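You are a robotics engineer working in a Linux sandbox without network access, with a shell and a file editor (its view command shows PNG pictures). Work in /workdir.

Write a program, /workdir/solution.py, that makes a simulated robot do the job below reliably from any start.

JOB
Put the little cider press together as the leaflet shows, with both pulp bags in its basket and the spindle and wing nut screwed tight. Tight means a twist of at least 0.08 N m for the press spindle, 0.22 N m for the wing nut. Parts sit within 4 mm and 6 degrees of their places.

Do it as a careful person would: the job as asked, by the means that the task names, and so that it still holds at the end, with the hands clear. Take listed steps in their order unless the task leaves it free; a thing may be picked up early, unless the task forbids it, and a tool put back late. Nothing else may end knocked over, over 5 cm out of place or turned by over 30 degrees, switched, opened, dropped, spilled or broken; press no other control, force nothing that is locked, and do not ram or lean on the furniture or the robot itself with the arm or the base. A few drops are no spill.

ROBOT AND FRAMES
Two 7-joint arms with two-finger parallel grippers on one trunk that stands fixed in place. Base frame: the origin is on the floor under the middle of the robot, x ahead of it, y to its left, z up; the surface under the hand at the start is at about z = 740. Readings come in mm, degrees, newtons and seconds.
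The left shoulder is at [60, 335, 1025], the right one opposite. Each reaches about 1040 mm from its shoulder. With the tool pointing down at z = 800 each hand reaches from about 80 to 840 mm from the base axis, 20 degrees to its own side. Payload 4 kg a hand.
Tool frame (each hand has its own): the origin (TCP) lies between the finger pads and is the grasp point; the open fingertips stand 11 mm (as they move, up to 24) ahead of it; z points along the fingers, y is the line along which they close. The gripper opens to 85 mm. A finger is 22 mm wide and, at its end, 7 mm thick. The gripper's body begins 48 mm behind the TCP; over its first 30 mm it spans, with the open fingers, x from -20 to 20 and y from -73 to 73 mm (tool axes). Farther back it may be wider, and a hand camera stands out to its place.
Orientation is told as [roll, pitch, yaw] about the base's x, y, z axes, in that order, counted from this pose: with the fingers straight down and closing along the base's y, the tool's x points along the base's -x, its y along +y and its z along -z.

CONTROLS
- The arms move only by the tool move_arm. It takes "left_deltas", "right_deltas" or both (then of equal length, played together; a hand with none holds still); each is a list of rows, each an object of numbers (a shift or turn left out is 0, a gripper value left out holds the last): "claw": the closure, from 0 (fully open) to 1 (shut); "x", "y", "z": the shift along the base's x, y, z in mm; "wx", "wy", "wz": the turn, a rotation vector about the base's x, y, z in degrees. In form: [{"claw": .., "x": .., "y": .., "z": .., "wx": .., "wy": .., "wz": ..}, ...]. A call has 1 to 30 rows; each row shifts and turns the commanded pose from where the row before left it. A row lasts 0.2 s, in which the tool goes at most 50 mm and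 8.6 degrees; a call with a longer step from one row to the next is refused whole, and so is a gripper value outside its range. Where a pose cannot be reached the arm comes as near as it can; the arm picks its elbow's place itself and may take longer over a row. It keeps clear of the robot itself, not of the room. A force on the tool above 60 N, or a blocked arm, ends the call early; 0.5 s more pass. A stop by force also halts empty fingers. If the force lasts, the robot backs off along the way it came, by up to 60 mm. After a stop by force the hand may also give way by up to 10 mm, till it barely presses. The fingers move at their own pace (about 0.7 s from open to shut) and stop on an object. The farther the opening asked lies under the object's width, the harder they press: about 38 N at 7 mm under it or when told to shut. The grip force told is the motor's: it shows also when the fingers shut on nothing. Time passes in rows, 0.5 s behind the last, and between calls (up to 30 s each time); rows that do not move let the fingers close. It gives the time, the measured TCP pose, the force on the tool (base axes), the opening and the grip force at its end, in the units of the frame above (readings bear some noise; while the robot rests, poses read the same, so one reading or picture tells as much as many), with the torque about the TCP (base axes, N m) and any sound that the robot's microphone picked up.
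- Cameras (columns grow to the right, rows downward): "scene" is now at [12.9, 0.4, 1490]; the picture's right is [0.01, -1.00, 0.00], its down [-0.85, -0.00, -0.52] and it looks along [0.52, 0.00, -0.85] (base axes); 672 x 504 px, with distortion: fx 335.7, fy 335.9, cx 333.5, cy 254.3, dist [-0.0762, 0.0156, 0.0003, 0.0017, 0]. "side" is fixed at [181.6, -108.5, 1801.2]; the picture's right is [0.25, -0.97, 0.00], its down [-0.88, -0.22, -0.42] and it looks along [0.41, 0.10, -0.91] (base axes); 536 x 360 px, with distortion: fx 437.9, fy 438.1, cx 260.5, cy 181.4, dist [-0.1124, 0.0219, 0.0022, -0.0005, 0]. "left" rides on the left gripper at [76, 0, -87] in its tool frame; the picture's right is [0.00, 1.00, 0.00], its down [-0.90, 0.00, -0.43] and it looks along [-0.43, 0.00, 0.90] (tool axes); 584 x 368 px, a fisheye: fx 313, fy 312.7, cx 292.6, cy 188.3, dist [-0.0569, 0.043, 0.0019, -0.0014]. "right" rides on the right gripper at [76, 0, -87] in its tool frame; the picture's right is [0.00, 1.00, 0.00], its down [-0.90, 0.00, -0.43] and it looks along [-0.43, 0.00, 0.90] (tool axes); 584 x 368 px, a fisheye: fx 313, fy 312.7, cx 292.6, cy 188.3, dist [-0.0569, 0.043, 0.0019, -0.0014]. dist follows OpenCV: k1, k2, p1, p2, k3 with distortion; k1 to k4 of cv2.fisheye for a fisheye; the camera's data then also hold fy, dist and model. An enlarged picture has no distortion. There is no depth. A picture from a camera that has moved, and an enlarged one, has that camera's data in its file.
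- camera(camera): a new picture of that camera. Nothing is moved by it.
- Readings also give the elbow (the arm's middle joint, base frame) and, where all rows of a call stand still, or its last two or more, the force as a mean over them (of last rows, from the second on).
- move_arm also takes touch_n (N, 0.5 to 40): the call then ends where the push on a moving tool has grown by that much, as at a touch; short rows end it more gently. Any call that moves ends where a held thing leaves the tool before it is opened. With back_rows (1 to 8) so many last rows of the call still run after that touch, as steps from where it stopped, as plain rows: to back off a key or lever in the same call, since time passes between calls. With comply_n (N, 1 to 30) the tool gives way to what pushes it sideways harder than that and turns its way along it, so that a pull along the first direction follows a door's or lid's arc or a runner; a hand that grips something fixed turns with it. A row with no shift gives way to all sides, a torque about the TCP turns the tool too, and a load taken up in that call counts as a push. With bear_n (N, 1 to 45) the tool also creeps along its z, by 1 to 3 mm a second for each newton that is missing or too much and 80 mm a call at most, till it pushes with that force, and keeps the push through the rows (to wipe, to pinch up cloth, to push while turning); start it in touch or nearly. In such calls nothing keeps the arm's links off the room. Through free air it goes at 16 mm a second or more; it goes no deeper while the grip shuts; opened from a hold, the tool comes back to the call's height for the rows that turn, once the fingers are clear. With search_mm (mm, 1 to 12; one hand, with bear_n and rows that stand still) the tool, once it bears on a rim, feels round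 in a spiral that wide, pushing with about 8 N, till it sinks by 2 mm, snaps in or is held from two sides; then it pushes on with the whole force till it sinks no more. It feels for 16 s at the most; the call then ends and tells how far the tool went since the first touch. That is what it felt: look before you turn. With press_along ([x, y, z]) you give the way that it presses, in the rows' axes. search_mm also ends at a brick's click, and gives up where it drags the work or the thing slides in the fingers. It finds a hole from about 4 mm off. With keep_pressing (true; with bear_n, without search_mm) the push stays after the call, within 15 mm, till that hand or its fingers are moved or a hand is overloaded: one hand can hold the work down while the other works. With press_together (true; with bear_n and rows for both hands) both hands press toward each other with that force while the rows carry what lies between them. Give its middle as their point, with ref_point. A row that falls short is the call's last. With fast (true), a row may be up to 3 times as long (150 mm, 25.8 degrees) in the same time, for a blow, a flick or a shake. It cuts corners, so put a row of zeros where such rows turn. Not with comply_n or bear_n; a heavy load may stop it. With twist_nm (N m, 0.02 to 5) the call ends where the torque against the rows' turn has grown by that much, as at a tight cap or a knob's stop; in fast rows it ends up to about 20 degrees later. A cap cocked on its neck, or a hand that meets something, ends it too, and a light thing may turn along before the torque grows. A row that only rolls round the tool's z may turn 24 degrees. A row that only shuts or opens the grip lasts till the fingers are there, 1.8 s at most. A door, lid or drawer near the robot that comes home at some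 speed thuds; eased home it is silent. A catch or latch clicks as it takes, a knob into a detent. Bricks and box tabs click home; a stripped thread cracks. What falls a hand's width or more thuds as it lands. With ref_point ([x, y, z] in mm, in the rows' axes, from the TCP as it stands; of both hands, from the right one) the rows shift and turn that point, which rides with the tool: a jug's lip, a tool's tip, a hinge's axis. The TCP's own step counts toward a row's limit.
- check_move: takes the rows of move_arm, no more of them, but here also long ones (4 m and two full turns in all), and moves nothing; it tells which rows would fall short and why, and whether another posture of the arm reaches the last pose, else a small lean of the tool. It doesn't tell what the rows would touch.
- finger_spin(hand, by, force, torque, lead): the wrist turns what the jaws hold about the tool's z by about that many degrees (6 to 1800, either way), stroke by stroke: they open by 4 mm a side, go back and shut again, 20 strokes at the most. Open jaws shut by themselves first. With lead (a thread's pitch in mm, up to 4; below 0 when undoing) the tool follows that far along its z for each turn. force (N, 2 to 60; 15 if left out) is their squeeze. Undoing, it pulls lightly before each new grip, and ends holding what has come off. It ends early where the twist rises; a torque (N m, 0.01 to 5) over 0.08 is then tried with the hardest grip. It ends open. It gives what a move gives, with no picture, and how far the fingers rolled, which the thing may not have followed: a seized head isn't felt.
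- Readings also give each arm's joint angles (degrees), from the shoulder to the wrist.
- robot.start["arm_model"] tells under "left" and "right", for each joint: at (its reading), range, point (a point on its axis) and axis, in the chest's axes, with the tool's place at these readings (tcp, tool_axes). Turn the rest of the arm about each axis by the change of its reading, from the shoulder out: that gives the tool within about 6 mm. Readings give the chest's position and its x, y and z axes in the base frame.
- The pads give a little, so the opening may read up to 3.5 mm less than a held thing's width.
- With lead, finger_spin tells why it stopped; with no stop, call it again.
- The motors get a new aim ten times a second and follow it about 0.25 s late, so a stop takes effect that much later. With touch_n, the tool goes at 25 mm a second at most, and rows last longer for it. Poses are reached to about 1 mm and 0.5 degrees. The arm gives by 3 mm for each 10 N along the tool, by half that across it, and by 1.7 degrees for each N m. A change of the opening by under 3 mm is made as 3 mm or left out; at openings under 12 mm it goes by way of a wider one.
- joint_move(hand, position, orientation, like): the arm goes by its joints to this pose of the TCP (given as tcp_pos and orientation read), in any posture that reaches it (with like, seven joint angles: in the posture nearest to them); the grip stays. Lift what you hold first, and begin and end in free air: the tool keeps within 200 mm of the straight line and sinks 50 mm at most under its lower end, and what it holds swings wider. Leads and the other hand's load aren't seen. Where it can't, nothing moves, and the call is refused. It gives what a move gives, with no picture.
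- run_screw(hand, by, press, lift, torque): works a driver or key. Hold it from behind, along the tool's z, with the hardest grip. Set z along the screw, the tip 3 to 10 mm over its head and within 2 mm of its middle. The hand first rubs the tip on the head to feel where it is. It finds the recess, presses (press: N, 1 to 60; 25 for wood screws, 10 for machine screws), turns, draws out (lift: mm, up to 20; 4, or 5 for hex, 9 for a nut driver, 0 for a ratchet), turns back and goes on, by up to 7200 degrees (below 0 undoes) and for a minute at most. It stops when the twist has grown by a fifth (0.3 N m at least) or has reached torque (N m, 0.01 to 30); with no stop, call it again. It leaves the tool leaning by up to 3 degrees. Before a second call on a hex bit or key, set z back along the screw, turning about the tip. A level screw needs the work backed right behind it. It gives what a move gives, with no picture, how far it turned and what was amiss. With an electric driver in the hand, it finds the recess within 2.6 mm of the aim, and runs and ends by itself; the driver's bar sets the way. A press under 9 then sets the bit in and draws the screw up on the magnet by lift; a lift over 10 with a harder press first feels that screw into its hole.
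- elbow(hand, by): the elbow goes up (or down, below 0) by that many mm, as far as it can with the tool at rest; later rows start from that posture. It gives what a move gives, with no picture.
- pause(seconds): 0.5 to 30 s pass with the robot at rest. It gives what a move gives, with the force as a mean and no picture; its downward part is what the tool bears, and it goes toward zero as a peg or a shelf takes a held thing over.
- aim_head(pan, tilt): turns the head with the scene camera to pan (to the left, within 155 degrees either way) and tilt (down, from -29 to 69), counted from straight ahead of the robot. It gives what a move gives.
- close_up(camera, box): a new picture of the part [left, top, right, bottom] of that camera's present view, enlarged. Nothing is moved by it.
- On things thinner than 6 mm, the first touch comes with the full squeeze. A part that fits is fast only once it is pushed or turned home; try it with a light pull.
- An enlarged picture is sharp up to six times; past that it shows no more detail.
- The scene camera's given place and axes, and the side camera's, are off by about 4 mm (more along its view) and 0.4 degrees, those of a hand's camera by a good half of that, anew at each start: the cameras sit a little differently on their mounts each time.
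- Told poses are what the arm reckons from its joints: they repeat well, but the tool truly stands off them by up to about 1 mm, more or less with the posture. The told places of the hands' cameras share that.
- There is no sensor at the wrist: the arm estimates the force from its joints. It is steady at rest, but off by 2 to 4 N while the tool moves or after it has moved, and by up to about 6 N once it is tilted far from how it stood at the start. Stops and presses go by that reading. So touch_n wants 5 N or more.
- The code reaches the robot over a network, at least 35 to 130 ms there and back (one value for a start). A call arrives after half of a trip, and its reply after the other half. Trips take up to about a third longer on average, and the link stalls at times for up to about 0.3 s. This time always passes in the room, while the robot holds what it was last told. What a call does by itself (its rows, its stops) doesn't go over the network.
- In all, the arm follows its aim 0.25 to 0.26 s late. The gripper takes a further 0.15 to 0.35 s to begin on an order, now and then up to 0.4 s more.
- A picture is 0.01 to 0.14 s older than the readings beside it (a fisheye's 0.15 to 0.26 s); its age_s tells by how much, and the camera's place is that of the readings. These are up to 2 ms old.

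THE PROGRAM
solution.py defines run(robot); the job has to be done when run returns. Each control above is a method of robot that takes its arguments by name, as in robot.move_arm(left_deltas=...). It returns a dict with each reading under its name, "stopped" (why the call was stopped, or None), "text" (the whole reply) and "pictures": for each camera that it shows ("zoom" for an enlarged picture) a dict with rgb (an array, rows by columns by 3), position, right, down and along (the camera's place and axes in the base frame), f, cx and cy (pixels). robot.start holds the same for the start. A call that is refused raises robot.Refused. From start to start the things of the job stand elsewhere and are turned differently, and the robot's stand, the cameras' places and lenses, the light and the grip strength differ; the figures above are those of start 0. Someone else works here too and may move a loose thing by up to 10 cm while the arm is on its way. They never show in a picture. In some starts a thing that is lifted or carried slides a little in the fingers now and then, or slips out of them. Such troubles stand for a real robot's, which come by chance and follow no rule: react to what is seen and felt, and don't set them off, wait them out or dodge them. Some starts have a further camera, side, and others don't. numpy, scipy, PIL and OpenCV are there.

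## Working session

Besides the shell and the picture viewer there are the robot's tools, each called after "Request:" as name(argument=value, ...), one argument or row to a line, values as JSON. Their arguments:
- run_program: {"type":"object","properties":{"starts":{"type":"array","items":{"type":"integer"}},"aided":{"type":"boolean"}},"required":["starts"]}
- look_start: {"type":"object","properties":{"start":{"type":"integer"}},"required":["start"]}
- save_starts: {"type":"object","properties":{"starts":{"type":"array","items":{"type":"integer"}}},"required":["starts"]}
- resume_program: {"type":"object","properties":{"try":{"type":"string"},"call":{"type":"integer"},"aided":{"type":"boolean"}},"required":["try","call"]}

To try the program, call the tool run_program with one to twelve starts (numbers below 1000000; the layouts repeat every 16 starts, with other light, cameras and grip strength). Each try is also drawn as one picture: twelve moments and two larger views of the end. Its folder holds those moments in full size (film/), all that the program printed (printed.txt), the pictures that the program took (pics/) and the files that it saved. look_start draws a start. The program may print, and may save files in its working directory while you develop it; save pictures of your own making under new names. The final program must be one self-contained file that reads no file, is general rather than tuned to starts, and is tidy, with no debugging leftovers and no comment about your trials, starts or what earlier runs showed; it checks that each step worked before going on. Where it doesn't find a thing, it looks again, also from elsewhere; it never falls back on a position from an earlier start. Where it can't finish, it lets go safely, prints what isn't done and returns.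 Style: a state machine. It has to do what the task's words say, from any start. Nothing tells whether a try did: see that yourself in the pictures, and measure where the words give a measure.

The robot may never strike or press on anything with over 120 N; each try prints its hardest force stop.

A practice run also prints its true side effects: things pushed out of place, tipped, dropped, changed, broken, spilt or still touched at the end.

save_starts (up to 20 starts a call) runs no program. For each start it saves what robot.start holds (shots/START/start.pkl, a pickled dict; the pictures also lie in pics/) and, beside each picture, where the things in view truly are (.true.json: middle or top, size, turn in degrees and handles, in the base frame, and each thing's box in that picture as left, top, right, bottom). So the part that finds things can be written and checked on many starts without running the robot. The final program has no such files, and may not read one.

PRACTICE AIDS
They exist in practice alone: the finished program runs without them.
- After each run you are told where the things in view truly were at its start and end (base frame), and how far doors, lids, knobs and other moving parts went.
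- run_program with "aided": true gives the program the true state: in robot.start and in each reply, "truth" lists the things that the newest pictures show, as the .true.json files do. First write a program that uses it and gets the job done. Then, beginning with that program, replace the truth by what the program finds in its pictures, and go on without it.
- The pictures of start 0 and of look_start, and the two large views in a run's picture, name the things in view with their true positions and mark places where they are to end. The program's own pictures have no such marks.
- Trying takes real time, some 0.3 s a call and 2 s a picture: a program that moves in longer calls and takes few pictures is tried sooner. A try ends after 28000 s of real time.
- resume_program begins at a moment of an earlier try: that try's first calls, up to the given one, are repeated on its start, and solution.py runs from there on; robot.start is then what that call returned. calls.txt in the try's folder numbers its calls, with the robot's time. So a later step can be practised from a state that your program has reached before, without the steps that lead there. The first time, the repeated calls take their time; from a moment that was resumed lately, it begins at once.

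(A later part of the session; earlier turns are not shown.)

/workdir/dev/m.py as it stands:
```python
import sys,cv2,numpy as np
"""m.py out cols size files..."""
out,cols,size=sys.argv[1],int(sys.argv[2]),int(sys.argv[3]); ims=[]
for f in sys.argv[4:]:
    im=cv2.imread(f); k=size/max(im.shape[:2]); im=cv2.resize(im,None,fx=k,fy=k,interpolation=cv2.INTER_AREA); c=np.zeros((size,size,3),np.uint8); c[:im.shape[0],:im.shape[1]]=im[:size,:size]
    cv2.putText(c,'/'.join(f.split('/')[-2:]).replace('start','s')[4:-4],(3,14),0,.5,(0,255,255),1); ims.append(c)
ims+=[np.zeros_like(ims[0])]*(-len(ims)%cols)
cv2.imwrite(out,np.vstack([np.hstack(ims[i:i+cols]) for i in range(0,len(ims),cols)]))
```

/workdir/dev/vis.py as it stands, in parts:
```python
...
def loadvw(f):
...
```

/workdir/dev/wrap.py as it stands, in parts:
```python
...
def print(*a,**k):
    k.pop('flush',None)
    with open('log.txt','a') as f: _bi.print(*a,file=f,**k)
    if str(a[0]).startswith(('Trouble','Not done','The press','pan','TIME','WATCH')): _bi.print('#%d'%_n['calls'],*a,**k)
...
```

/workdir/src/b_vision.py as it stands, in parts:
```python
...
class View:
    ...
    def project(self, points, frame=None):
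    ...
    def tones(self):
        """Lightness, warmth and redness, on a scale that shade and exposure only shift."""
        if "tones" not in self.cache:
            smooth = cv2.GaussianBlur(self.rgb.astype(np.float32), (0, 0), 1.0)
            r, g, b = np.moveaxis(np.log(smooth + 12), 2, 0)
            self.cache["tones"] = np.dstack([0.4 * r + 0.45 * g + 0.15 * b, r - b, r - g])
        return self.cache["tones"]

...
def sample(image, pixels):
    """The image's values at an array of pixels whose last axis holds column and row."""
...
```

```bash
cd /workdir; ls runs | tail -8; for s in 16 19 23 27 33 36; do echo "== $s"; grep -E "seated|PICK|Trouble|thud|sound|SQUARE|load|heard" runs/033_start$s/log.txt | cut -c1-230; done
```

```text
032_start33
032_start36
033_start16
033_start19
033_start23
033_start27
033_start33
033_start36
== 16
#39 t68 r91 PICK spindle left (671.8 163.3 743.6 yaw -0.6 tilt 0.0)
      #56 load [0.6, -0.2, -0.1] [0.0, -0.2, -0.1] q(0.89, 0.9, 14) 
      #78 seated spindle [0.6, 0.4, 0.6] [0.4, 0.2, -0.0] q0.97 
#87 t308 r409 PICK pulp bag left (733.6 -28.4 739.6 yaw -151.7 tilt 0.0)
      #100 load [-1.3, 0.5, 0.7] [0.4, -0.1, 0.3] q(0.75, 0.75, 14) TRUE-est [-1.0, 1.0, 1.0] yaw -1 tilt 0/0.5
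#104 t342 r442 PICK pulp bag left (680.0 60.0 739.6 yaw -120.0 tilt 0.0)
      #122 load [-0.3, -0.0, -0.1] [0.3, -0.2, -0.0] q(0.8, 0.8, 14) TRUE-est [-1.0, 0.0, 1.0] yaw 1 tilt 0/0.2
      #134 seated pulp bag [-1.3, 0.8, 0.6] [0.0, -0.2, -0.7] q0.60 TRUE-est [-2.8, 2.6, 0.4] yaw -0 tilt 0/0.0
      #136 seated pulp bag [-1.9, -0.7, -0.1] [-0.1, -0.3, -0.4] q0.78 TRUE-est [-2.8, 2.6, 0.4] yaw -0 tilt 0/0.0
#136 t388 r491 PICK block left (602.1 -195.0 739.6 yaw 99.3 tilt 0.0)
      #152 load [-0.2, 0.8, 0.2] [0.4, -0.0, -0.0] q(0.83, 0.83, 14) TRUE-est [0.0, -0.0, 1.0] yaw -0 tilt 5/0.6
Trouble while the robot chooses the next part and the way to take it: no hand can take the pulp bag.
Trouble while the robot chooses the next part and the way to take it: no hand can take the pulp bag.
Trouble while the robot chooses the next part and the way to take it: no hand can take the pulp bag.
== 19
#39 t78 r114 PICK spindle left (622.3 266.7 744.3 yaw -1.0 tilt 0.0)
      #55 load [0.7, -0.2, -0.0] [-0.2, -0.0, -0.1] q(0.9, 0.92, 14) 
      #73 seated spindle [-0.5, 0.1, -0.1] [0.2, -0.3, 0.0] q0.96 
#82 t299 r410 PICK pulp bag right (652.5 -115.9 740.3 yaw -27.1 tilt 0.0)
      #95 load [-1.2, 0.2, 1.2] [0.3, -0.7, -0.7] q(0.86, 0.92, 14) TRUE-est [-0.0, -0.0, 2.0] yaw -0 tilt 0/0.8
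#99 t337 r448 PICK pulp bag left (560.0 -80.0 740.3 yaw -30.0 tilt 0.0)
      #119 load [0.2, -0.2, 1.9] [0.2, -0.7, -0.0] q(0.82, 0.88, 14) TRUE-est [-1.0, -0.0, 2.0] yaw 0 tilt 0/0.9
      #131 seated pulp bag [-2.3, -1.4, -0.0] [0.3, -0.2, -0.6] q0.58 TRUE-est [-1.7, -1.0, -0.3] yaw -0 tilt 0/0.0
      #133 seated pulp bag [-2.7, -0.2, -0.9] [1.0, -0.2, -1.3] q0.66 TRUE-est [-1.7, -1.0, -0.3] yaw -0 tilt 0/0.0
#133 t388 r498 PICK pulp bag right (789.1 -140.6 740.3 yaw 147.5 tilt 0.0)
      #149 load [-1.6, -0.7, 1.4] [0.1, 0.1, 0.2] q(0.7, 0.7, 14) TRUE-est [0.0, -0.0, 2.0] yaw 1 tilt 0/0.2
#153 t426 r537 PICK pulp bag left (560.0 -80.0 740.3 yaw 150.0 tilt 0.0)
      #173 load [1.6, 0.2, -2.2] [-0.1, -0.7, -0.4] q(0.64, 0.84, 50) TRUE-est [-1.0, -0.0, -2.0] yaw 1 tilt 0/0.8
      #185 seated pulp bag [-2.4, 1.3, -0.2] [0.1, -0.1, 2.0] q0.74 TRUE-est [-2.5, 0.8, -0.3] yaw 1 tilt 0/0.0
== 23
#55 t106 r137 PICK spindle left (674.2 214.5 742.9 yaw 0.3 tilt 0.0)
      #70 load [0.7, 0.2, -0.4] [-0.2, 0.3, -0.0] q(0.91, 0.92, 14) 
      #89 seated spindle [0.5, -1.3, 0.7] [-0.1, 0.2, -0.0] q0.97 
#98 t340 r436 PICK pulp bag right (469.8 -332.1 738.9 yaw -177.4 tilt 0.0)
      #111 load [-0.2, -0.1, 1.0] [-0.2, -0.5, 0.0] q(0.92, 0.93, 14) TRUE-est [-1.0, -2.0, 2.0] yaw 0 tilt 0/0.8
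#115 t372 r469 PICK pulp bag left (460.0 100.0 738.9 yaw 150.0 tilt 0.0)
      #138 load [0.7, -0.0, -2.2] [-0.3, -0.8, 0.1] q(0.7, 0.9, 50) TRUE-est [2.0, 0.0, 0.0] yaw -0 tilt 1/1.8
      #148 seated pulp bag [-0.8, -4.5, -0.7] [-0.1, -0.4, -6.3] q0.71 TRUE-est [-1.9, -1.2, 1.1] yaw 1 tilt 0/0.0
#148 t424 r526 SQUARE_BAG 
      #161 seated pulp bag [-1.4, -2.7, 0.1] [0.0, -0.1, 1.5] q0.76 TRUE-est [-1.9, -1.2, 1.1] yaw 2 tilt 0/0.0
#161 t446 r545 PICK pulp bag right (729.1 -123.0 738.9 yaw 116.0 tilt 0.0)
      #175 load [-0.4, -0.0, 1.0] [-0.0, -0.5, 0.5] q(0.92, 0.94, 14) TRUE-est [-0.0, -1.0, 2.0] yaw 0 tilt 0/0.6
#179 t481 r582 PICK pulp bag left (460.0 100.0 738.9 yaw 150.0 tilt 0.0)
      #199 load [0.8, 0.4, -0.3] [-0.4, -0.6, -0.1] q(0.79, 0.79, 14) TRUE-est [-2.0, 1.0, 1.0] yaw 1 tilt 0/0.9
      #210 seated pulp bag [-0.5, -2.3, -0.7] [-0.1, -0.2, -5.1] q0.72 TRUE-est [-0.9, -1.0, 1.1] yaw -0 tilt 0/0.0
#210 t527 r628 SQUARE_BAG 
      #223 seated pulp bag [-0.3, 0.8, 0.0] [-0.1, -0.0, 0.7] q0.79 TRUE-est [-1.0, -2.0, 1.1] yaw 1 tilt 0/0.0
== 27
#41 t83 r115 PICK spindle left (726.2 368.0 744.5 yaw 86.6 tilt 0.0)
      #58 load [0.3, 0.2, -0.8] [0.2, -0.3, -0.0] q(0.9, 0.9, 14) 
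      #79 seated spindle [0.4, -1.2, 1.2] [0.0, -0.3, 0.0] q0.97 
#88 t324 r431 PICK pulp bag left (583.5 -37.6 740.5 yaw -119.4 tilt 0.0)
      #106 load [-1.0, -0.2, 0.0] [0.2, 0.3, -0.3] q(0.75, 0.78, 14) TRUE-est [-1.0, -2.0, -1.0] yaw -1 tilt 0/0.5
      #118 seated pulp bag [-1.2, -2.4, -0.2] [0.2, -0.0, -2.4] q0.69 TRUE-est [-1.7, -3.7, -0.5] yaw -2 tilt 0/0.0
#118 t374 r481 PICK pulp bag left (807.8 140.0 740.5 yaw -148.3 tilt 0.0)
      #133 load [-1.9, 0.4, 0.7] [-0.1, 0.1, -0.2] q(0.76, 0.76, 14) TRUE-est [-1.0, -0.0, 0.0] yaw -2 tilt 0/0.1
#137 t402 r510 PICK pulp bag left (580.0 -100.0 740.5 yaw -150.0 tilt 0.0)
      #156 load [-0.3, -0.0, -0.1] [0.2, -0.7, 0.0] q(0.79, 0.79, 14) TRUE-est [-1.0, 1.0, -2.0] yaw 0 tilt 0/0.6
      #168 seated pulp bag [-1.3, -0.8, -1.2] [-0.0, -0.5, -3.5] q0.81 TRUE-est [-2.6, 1.9, -0.5] yaw 1 tilt 0/0.0
== 33
#40 t77 r103 PICK spindle left (619.8 315.6 743.9 yaw -0.9 tilt 0.0)
      #56 load [0.4, -0.1, -0.1] [-0.1, -0.0, 0.1] q(0.9, 0.9, 14) 
      #78 seated spindle [-0.4, 0.5, -0.2] [0.2, -0.2, -0.0] q0.96 
#87 t307 r409 PICK pulp bag left (662.7 91.1 739.9 yaw 7.8 tilt 0.0)
      #102 load [-0.9, 0.0, -0.5] [0.1, 0.1, 0.1] q(0.74, 0.74, 14) TRUE-est [0.0, -0.0, 0.0] yaw 0 tilt 0/0.1
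      #114 seated pulp bag [-1.0, -0.7, -0.0] [-0.1, -0.0, -0.0] q0.70 TRUE-est [-2.3, 0.3, 0.1] yaw 1 tilt 0/0.0
#114 t356 r460 PICK pulp bag right (640.1 -58.1 739.9 yaw 152.6 tilt 0.0)
      #129 load [-0.5, 0.3, 0.5] [0.2, -0.8, 0.1] q(0.94, 0.94, 14) TRUE-est [-1.0, -0.0, 1.0] yaw 1 tilt 1/0.5
#133 t389 r495 PICK pulp bag left (540.0 -120.0 739.9 yaw 120.0 tilt 0.0)
      #152 load [0.3, -0.1, 0.4] [-0.0, -1.0, 0.2] q(0.72, 0.72, 14) TRUE-est [-1.0, 2.0, -0.0] yaw 1 tilt 0/1.0
      #164 seated pulp bag [-2.2, -0.4, -0.8] [-0.1, -0.3, -3.0] q0.71 TRUE-est [-1.6, 0.2, 0.1] yaw -0 tilt 0/0.0
== 36
#40 t78 r104 PICK spindle left (569.8 263.3 743.7 yaw 0.7 tilt 0.0)
      #57 load [0.5, 0.1, 0.1] [0.1, 0.0, 0.0] q(0.91, 0.93, 14) 
      #76 seated spindle [-0.0, 0.1, 0.4] [0.3, 0.2, -0.0] q0.97 
#85 t315 r413 PICK pulp bag left (538.6 -78.1 739.7 yaw -18.0 tilt 0.0)
      #104 load [-0.6, -0.1, -0.6] [0.2, 0.1, 0.3] q(0.89, 0.89, 14) TRUE-est [1.0, -0.0, -1.0] yaw 0 tilt 0/0.6
      #116 seated pulp bag [-1.4, -1.3, 0.1] [-0.2, -0.1, -1.0] q0.64 TRUE-est [-1.3, -0.9, 0.3] yaw -1 tilt 0/0.0
#116 t362 r462 PICK pulp bag right (631.7 -376.9 739.7 yaw -68.7 tilt 0.0)
      #130 load [-1.2, 0.2, 1.1] [-0.1, -0.7, -0.2] q(0.89, 0.89, 14) TRUE-est [-1.0, -1.0, 2.0] yaw 0 tilt 1/0.7
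#134 t393 r495 PICK pulp bag left (500.0 -200.0 739.7 yaw -60.0 tilt 0.0)
      #155 load [-0.7, 0.3, -0.0] [0.3, 0.3, -0.3] q(0.81, 0.81, 14) TRUE-est [1.0, -1.0, 1.0] yaw 1 tilt 0/0.4
      #167 seated pulp bag [-1.4, 1.0, -0.4] [-0.0, 0.0, -1.3] q0.68 TRUE-est [-3.4, 1.7, 0.3] yaw -1 tilt 0/0.0
```

```bash
cd /workdir; ls runs/033_start16/*survey.png runs/033_start23/*check.png runs/029_start62/*survey.png; cat dev/vis.py; python3 dev/m.py /tmp/a.png 2 760 $(ls runs/033_start16/*survey.png | tail -1) runs/029_start62/v0431_survey.png runs/033_start23/v0148_check.png runs/033_start23/v0210_check.png
```

```text
runs/029_start62/v0010_survey.png
runs/029_start62/v0261_survey.png
runs/029_start62/v0294_survey.png
runs/029_start62/v0340_survey.png
runs/029_start62/v0395_survey.png
runs/029_start62/v0407_survey.png
runs/029_start62/v0419_survey.png
runs/029_start62/v0431_survey.png
runs/033_start16/v0010_survey.png
runs/033_start16/v0087_survey.png
runs/033_start16/v0167_survey.png
runs/033_start16/v0179_survey.png
runs/033_start23/v0089_check.png
runs/033_start23/v0148_check.png
runs/033_start23/v0161_check.png
runs/033_start23/v0210_check.png
runs/033_start23/v0223_check.png
import sys,pickle,glob
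for f in sorted(glob.glob('/workdir/src/[a-z]_*.py')): exec(compile(open(f).read(),f,'exec'))
def load(f): return pickle.load(open(f,'rb'))
def draw(view,prisms,pose,im=None,col=(0,255,0),sc=1):
    if im is None: im=cv2.resize(view.rgb[:,:,::-1],None,fx=sc,fy=sc,interpolation=cv2.INTER_CUBIC).copy()
    P,_,_,_=contour(prisms,pose,view.eye); P=pose(P); P=P[view.shows(P)]
    for u in view.project(P): cv2.circle(im,tuple(np.round(((u+.5)*sc-.5)*16).astype(int)),14,col,-1,cv2.LINE_AA,4)
    return im
def ps(p): return '(%.1f %.1f %.1f yaw %.1f tilt %.1f)'%(*p.p,p.yaw,p.tilt)
def ortho(v,pose,z,half,sc,gain=1.,grid=10):
    n=int(2*half*sc); g=(np.arange(n)+.5)/sc-half; u,w=np.meshgrid(g,-g)
    im=sample(v.rgb,v.project(pose(np.dstack([u,w,np.full_like(u,z)]))))[:,:,::-1]
    im=np.clip(im*float(gain),0,255).astype(np.uint8).copy()
    if grid:
        for x in np.arange(-int(half//grid)*grid,half,grid):
            for y in np.arange(-int(half//grid)*grid,half,grid): cv2.circle(im,(int((x+half)*sc),int((half-y)*sc)),1 if (x and y) else 2,(0,255,0),-1)
    return im
def tri(obs):
    A=np.zeros((3,3));b=np.zeros(3)
    for v,uv in obs:
        d=unit(v.on_level(uv,v.eye[2]-100)-v.eye); M=np.eye(3)-np.outer(d,d); A+=M;b+=M@v.eye
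    return np.round(np.linalg.solve(A,b),1)
def loadvw(f):
    d,bodies=pickle.load(open(f,'rb'))
    def dec(x):
        if isinstance(x,tuple) and len(x)==3 and isinstance(x[0],str) and x[0]=='P': return Pose(x[1],x[2])
        if isinstance(x,tuple) and len(x)==2 and isinstance(x[0],str) and x[0]=='Q':
            q=Prism.__new__(Prism); q.levels=[]; q.__dict__.update(x[1]); return q
        if isinstance(x,tuple) and len(x)==2 and isinstance(x[0],str) and x[0]=='V':
            w=View.__new__(View); w.__dict__.update({k:dec(y) for k,y in x[1].items()}); return w
        if isinstance(x,list): return [dec(y) for y in x]
        return x
    v=View.__new__(View); v.twins=[]; v.__dict__.update({k:dec(x) for k,x in d.items()})
    return v,dec(bodies)
def rnd(x,n=1): return np.round(np.array(x,float),n).tolist()
import json
def truth(s):
    out=[]
    for t in json.load(open(f'/workdir/shots/{s%16}/pics/000_scene.true.json'))['things']:
        n=[k for k in ('pan','stave','hoop','bag','board','block') if k in t['name']][0]
        p=Pose.at(t['centre'][0],t['centre'][1],t['foot_top_z'][0],t['yaw']+(90 if n=='stave' else 0))
        if n=='pan': p=p*Pose.at(0,12)
        if n=='board': p=p*Pose.at(-24)
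        out.append((n,p))
    return out
KINDS={k.name:k for k in (PAN,LEAFLET,RACK,HOLDER,STAVE,HOOP,SPINDLE,BAG,BOARD,BLOCK,WASHER,NUT)}
def state(f):
    name,tree=pickle.load(open(f,'rb')); memo={}
    def dec(t):
        if t is None: return None
        k=t[0]
        if k=='ref': return memo[t[1]]
        if k=='K': return KINDS[t[1]]
        if k=='L': return None
        if k=='list': return [dec(x) for x in t[1]]
        if k=='tuple': return tuple(dec(x) for x in t[1])
        if k=='raw': return t[1]
        c=globals()[t[2]]; o=memo[t[1]]=c.__new__(c)
        for a,v in t[3].items(): o.__dict__[a]=dec(v)
        return o
    return dec(tree)
def states(run,name='*'): return sorted(glob.glob(f'/workdir/runs/{run}/st*_{name}.pk'))
```

View /tmp/a.png

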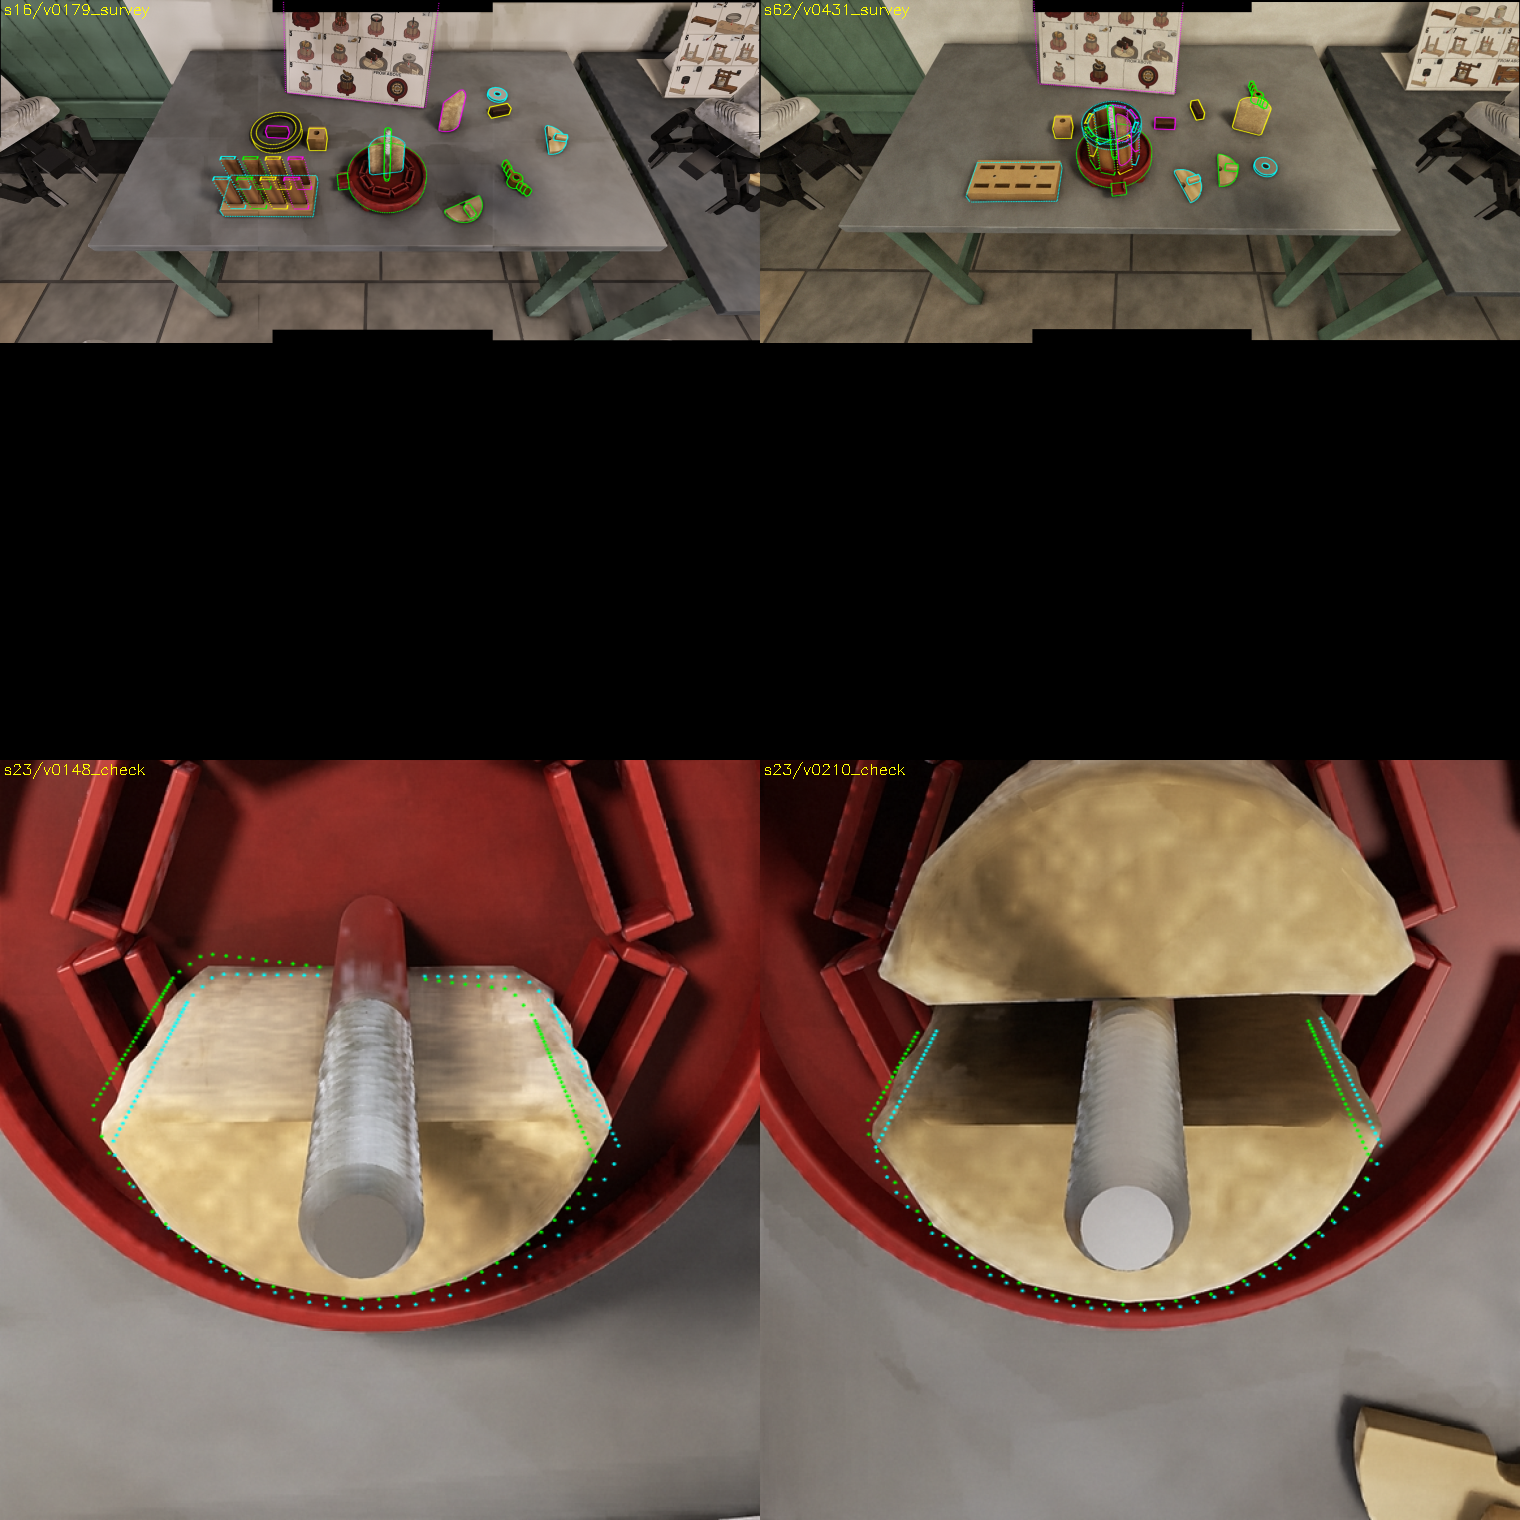

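```bash
cd /workdir; cp -r src /tmp/src_bak5; cat > /tmp/r8.py <<'E'
exec(open('/workdir/dev/vis.py').read())
for f in sorted(glob.glob('runs/0[23][0-9]_start*/v001[01]_survey.vw')):
    v,b=loadvw(f)
    P=np.vstack([po(np.vstack([q.corners for q in pr])) for pr,po in b]); x0=P[:,0].min()
    xs=np.arange(x0-5,150,-2.5); ys=np.arange(-350,351,10.)
    g=np.stack(np.broadcast_arrays(xs[:,None],ys[None],740.),-1)
    t=sample(cv2.GaussianBlur(v.tones()[...,0],(0,0),1),v.project(g))
    s=np.median(np.abs(t[2:]-t[:-2]),1); i=np.argmax(s>0.05)
    print(f[5:16],'hull %.0f edge %.0f'%(x0,xs[i+1]),'before %.3f'%s[:max(i-2,1)].max(),np.round(s[i-1:i+8],2))
E
timeout 300 python3 /tmp/r8.py; cat /tmp/ed.py
```

```text
023_start2/ hull 460 edge 420 before 0.009 [0.02 0.08 0.03 0.21 0.18 0.05 0.01 0.11 0.31]
023_start8/ hull 427 edge 375 before 0.012 [0.05 0.13 0.18 0.04 0.02 0.16 0.32 0.17 0.02]
026_start2/ hull 460 edge 420 before 0.009 [0.02 0.08 0.03 0.21 0.18 0.05 0.01 0.11 0.31]
026_start33 hull 382 edge 317 before 0.010 [0.02 0.14 0.56 0.52 0.12 0.07 0.35 0.35 0.06]
026_start36 hull 288 edge 265 before 0.009 [0.05 0.19 0.27 0.13 0.07 0.15 0.09 0.03 0.02]
026_start39 hull 430 edge 363 before 0.022 [0.02 0.06 0.42 0.51 0.17 0.02 0.16 0.46 0.32]
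026_start45 hull 387 edge 377 before 0.045 [0.04 0.28 0.32 0.09 0.02 0.09 0.21 0.11 0.02]
026_start8/ hull 427 edge 375 before 0.011 [0.05 0.13 0.18 0.04 0.02 0.16 0.32 0.17 0.02]
029_start48 hull 418 edge 361 before 0.023 [0.01 0.14 0.33 0.22 0.03 0.03 0.08 0.15 0.05]
029_start49 hull 394 edge 329 before 0.008 [0.01 0.08 0.49 0.5  0.13 0.05 0.2  0.29 0.09]
029_start50 hull 470 edge 428 before 0.010 [0.04 0.23 0.38 0.21 0.03 0.02 0.03 0.19 0.18]
029_start51 hull 368 edge 321 before 0.010 [0.04 0.19 0.37 0.3  0.04 0.07 0.23 0.1  0.03]
029_start53 hull 283 edge 268 before 0.008 [0.01 0.08 0.51 0.55 0.15 0.1  0.18 0.06 0.04]
029_start54 hull 393 edge 373 before 0.010 [0.02 0.08 0.08 0.2  0.14 0.02 0.03 0.17 0.2 ]
029_start55 hull 443 edge 373 before 0.017 [0.02 0.08 0.31 0.32 0.06 0.03 0.07 0.17 0.06]
029_start57 hull 408 edge 376 before 0.009 [0.02 0.07 0.39 0.4  0.09 0.01 0.09 0.29 0.2 ]
029_start58 hull 312 edge 305 before 0.212 []
029_start59 hull 436 edge 421 before 0.006 [0.03 0.12 0.41 0.35 0.07 0.01 0.03 0.23 0.28]
029_start62 hull 482 edge 419 before 0.016 [0.01 0.05 0.08 0.17 0.12 0.05 0.03 0.04 0.17]
029_start63 hull 402 edge 372 before 0.015 [0.02 0.28 0.51 0.34 0.03 0.05 0.31 0.42 0.09]
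030_start48 hull 419 edge 361 before 0.023 [0.03 0.06 0.3  0.26 0.04 0.02 0.11 0.17 0.06]
030_start49 hull 394 edge 329 before 0.008 [0.01 0.08 0.49 0.5  0.13 0.05 0.2  0.29 0.09]
030_start51 hull 369 edge 322 before 0.011 [0.03 0.18 0.39 0.33 0.05 0.04 0.21 0.11 0.03]
030_start54 hull 393 edge 373 before 0.010 [0.02 0.08 0.08 0.2  0.14 0.02 0.03 0.17 0.2 ]
030_start58 hull 313 edge 305 before 0.245 []
030_start63 hull 402 edge 372 before 0.015 [0.02 0.28 0.52 0.34 0.03 0.05 0.31 0.42 0.09]
031_start49 hull 394 edge 329 before 0.008 [0.01 0.08 0.49 0.5  0.13 0.05 0.2  0.29 0.09]
031_start58 hull 313 edge 305 before 0.229 []
031_start63 hull 402 edge 372 before 0.014 [0.02 0.26 0.51 0.36 0.04 0.05 0.3  0.41 0.12]
033_start16 hull 426 edge 371 before 0.021 [0.04 0.1  0.06 0.13 0.05 0.01 0.05 0.13 0.07]
033_start19 hull 374 edge 322 before 0.010 [0.02 0.4  0.58 0.27 0.04 0.16 0.29 0.14 0.04]
033_start23 hull 438 edge 368 before 0.016 [0.03 0.18 0.25 0.04 0.07 0.05 0.13 0.17 0.04]
033_start27 hull 440 edge 423 before 0.008 [0.03 0.34 0.55 0.27 0.03 0.01 0.18 0.51 0.42]
033_start33 hull 382 edge 317 before 0.010 [0.02 0.14 0.56 0.52 0.12 0.07 0.35 0.35 0.06]
033_start36 hull 288 edge 266 before 0.010 [0.03 0.23 0.28 0.09 0.06 0.14 0.1  0.02 0.02]
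import os; os.chdir('/workdir')
def sub(f,a,b,n=1):
    s=open(f).read(); assert s.count(a)>=1,(f,a); open(f,'w').write(s.replace(a,b) if n==0 else s.replace(a,b,n))
def between(f,a,b,new):
    s=open(f).read(); i=s.index(a); j=s.index(b,i) if b else len(s); open(f,'w').write(s[:i]+new+s[j:])
A,B,C,D,E,F,G=['src/'+n+'.py' for n in ('a_geom','b_vision','c_parts','d_arm','e_search','f_bench','g_job')]; W='dev/wrap.py'
```

```bash
cd /workdir; for f in runs/029_start*/log.txt runs/033_start*/log.txt; do awk '/SET_DOWN/{s=1;n=0;next} s&&/^#/{printf "%s ", n; s=0} s&&/stop\[/{n++}' $f; done; echo; grep -A4 SET_DOWN runs/033_start33/log.txt | cut -c1-260; grep -h -o "\['.*" runs/033_start*/log.txt | sed 's/[-0-9.]\+/N/g' | sort | uniq -c | sort -rn | head -20 | cut -c1-260
```

```text
0 0 1 1 1 1 1 1 1 1 1 4 3 4 4 1 1 1 1 1 1 0 2 1 1 1 1 1 1 1 1 1 1 0 1 1 1 1 1 1 1 1 1 1 1 1 1 0 1 1 1 1 1 
#123 t375 r477 SET_DOWN 
      #129 load [-0.5, 0.3, 0.5] [0.2, -0.8, 0.1] q(0.94, 0.94, 14) TRUE-est [-1.0, -0.0, 1.0] yaw 1 tilt 1/0.5
      #131 stop[r] stopped in row 4 (right hand): the force on the to F[-1.1, -0.3, -2.4] T[0.27, -0.25, 0.03] z840.9 
#133 t389 r495 PICK pulp bag left (540.0 -120.0 739.9 yaw 120.0 tilt 0.0)
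      #137 find pulp bag 1.60 (538.8 -121.4 739.9 yaw 120.4 tilt 0.0)
     11 ['fingers rolled: N']
      6 ['taken']
      6 ['fingers rolled: N', 'strokes: N']
      6 ['fingers rolled: N', 'stopped: the twist at the wrist rose to the torque asked for']
```

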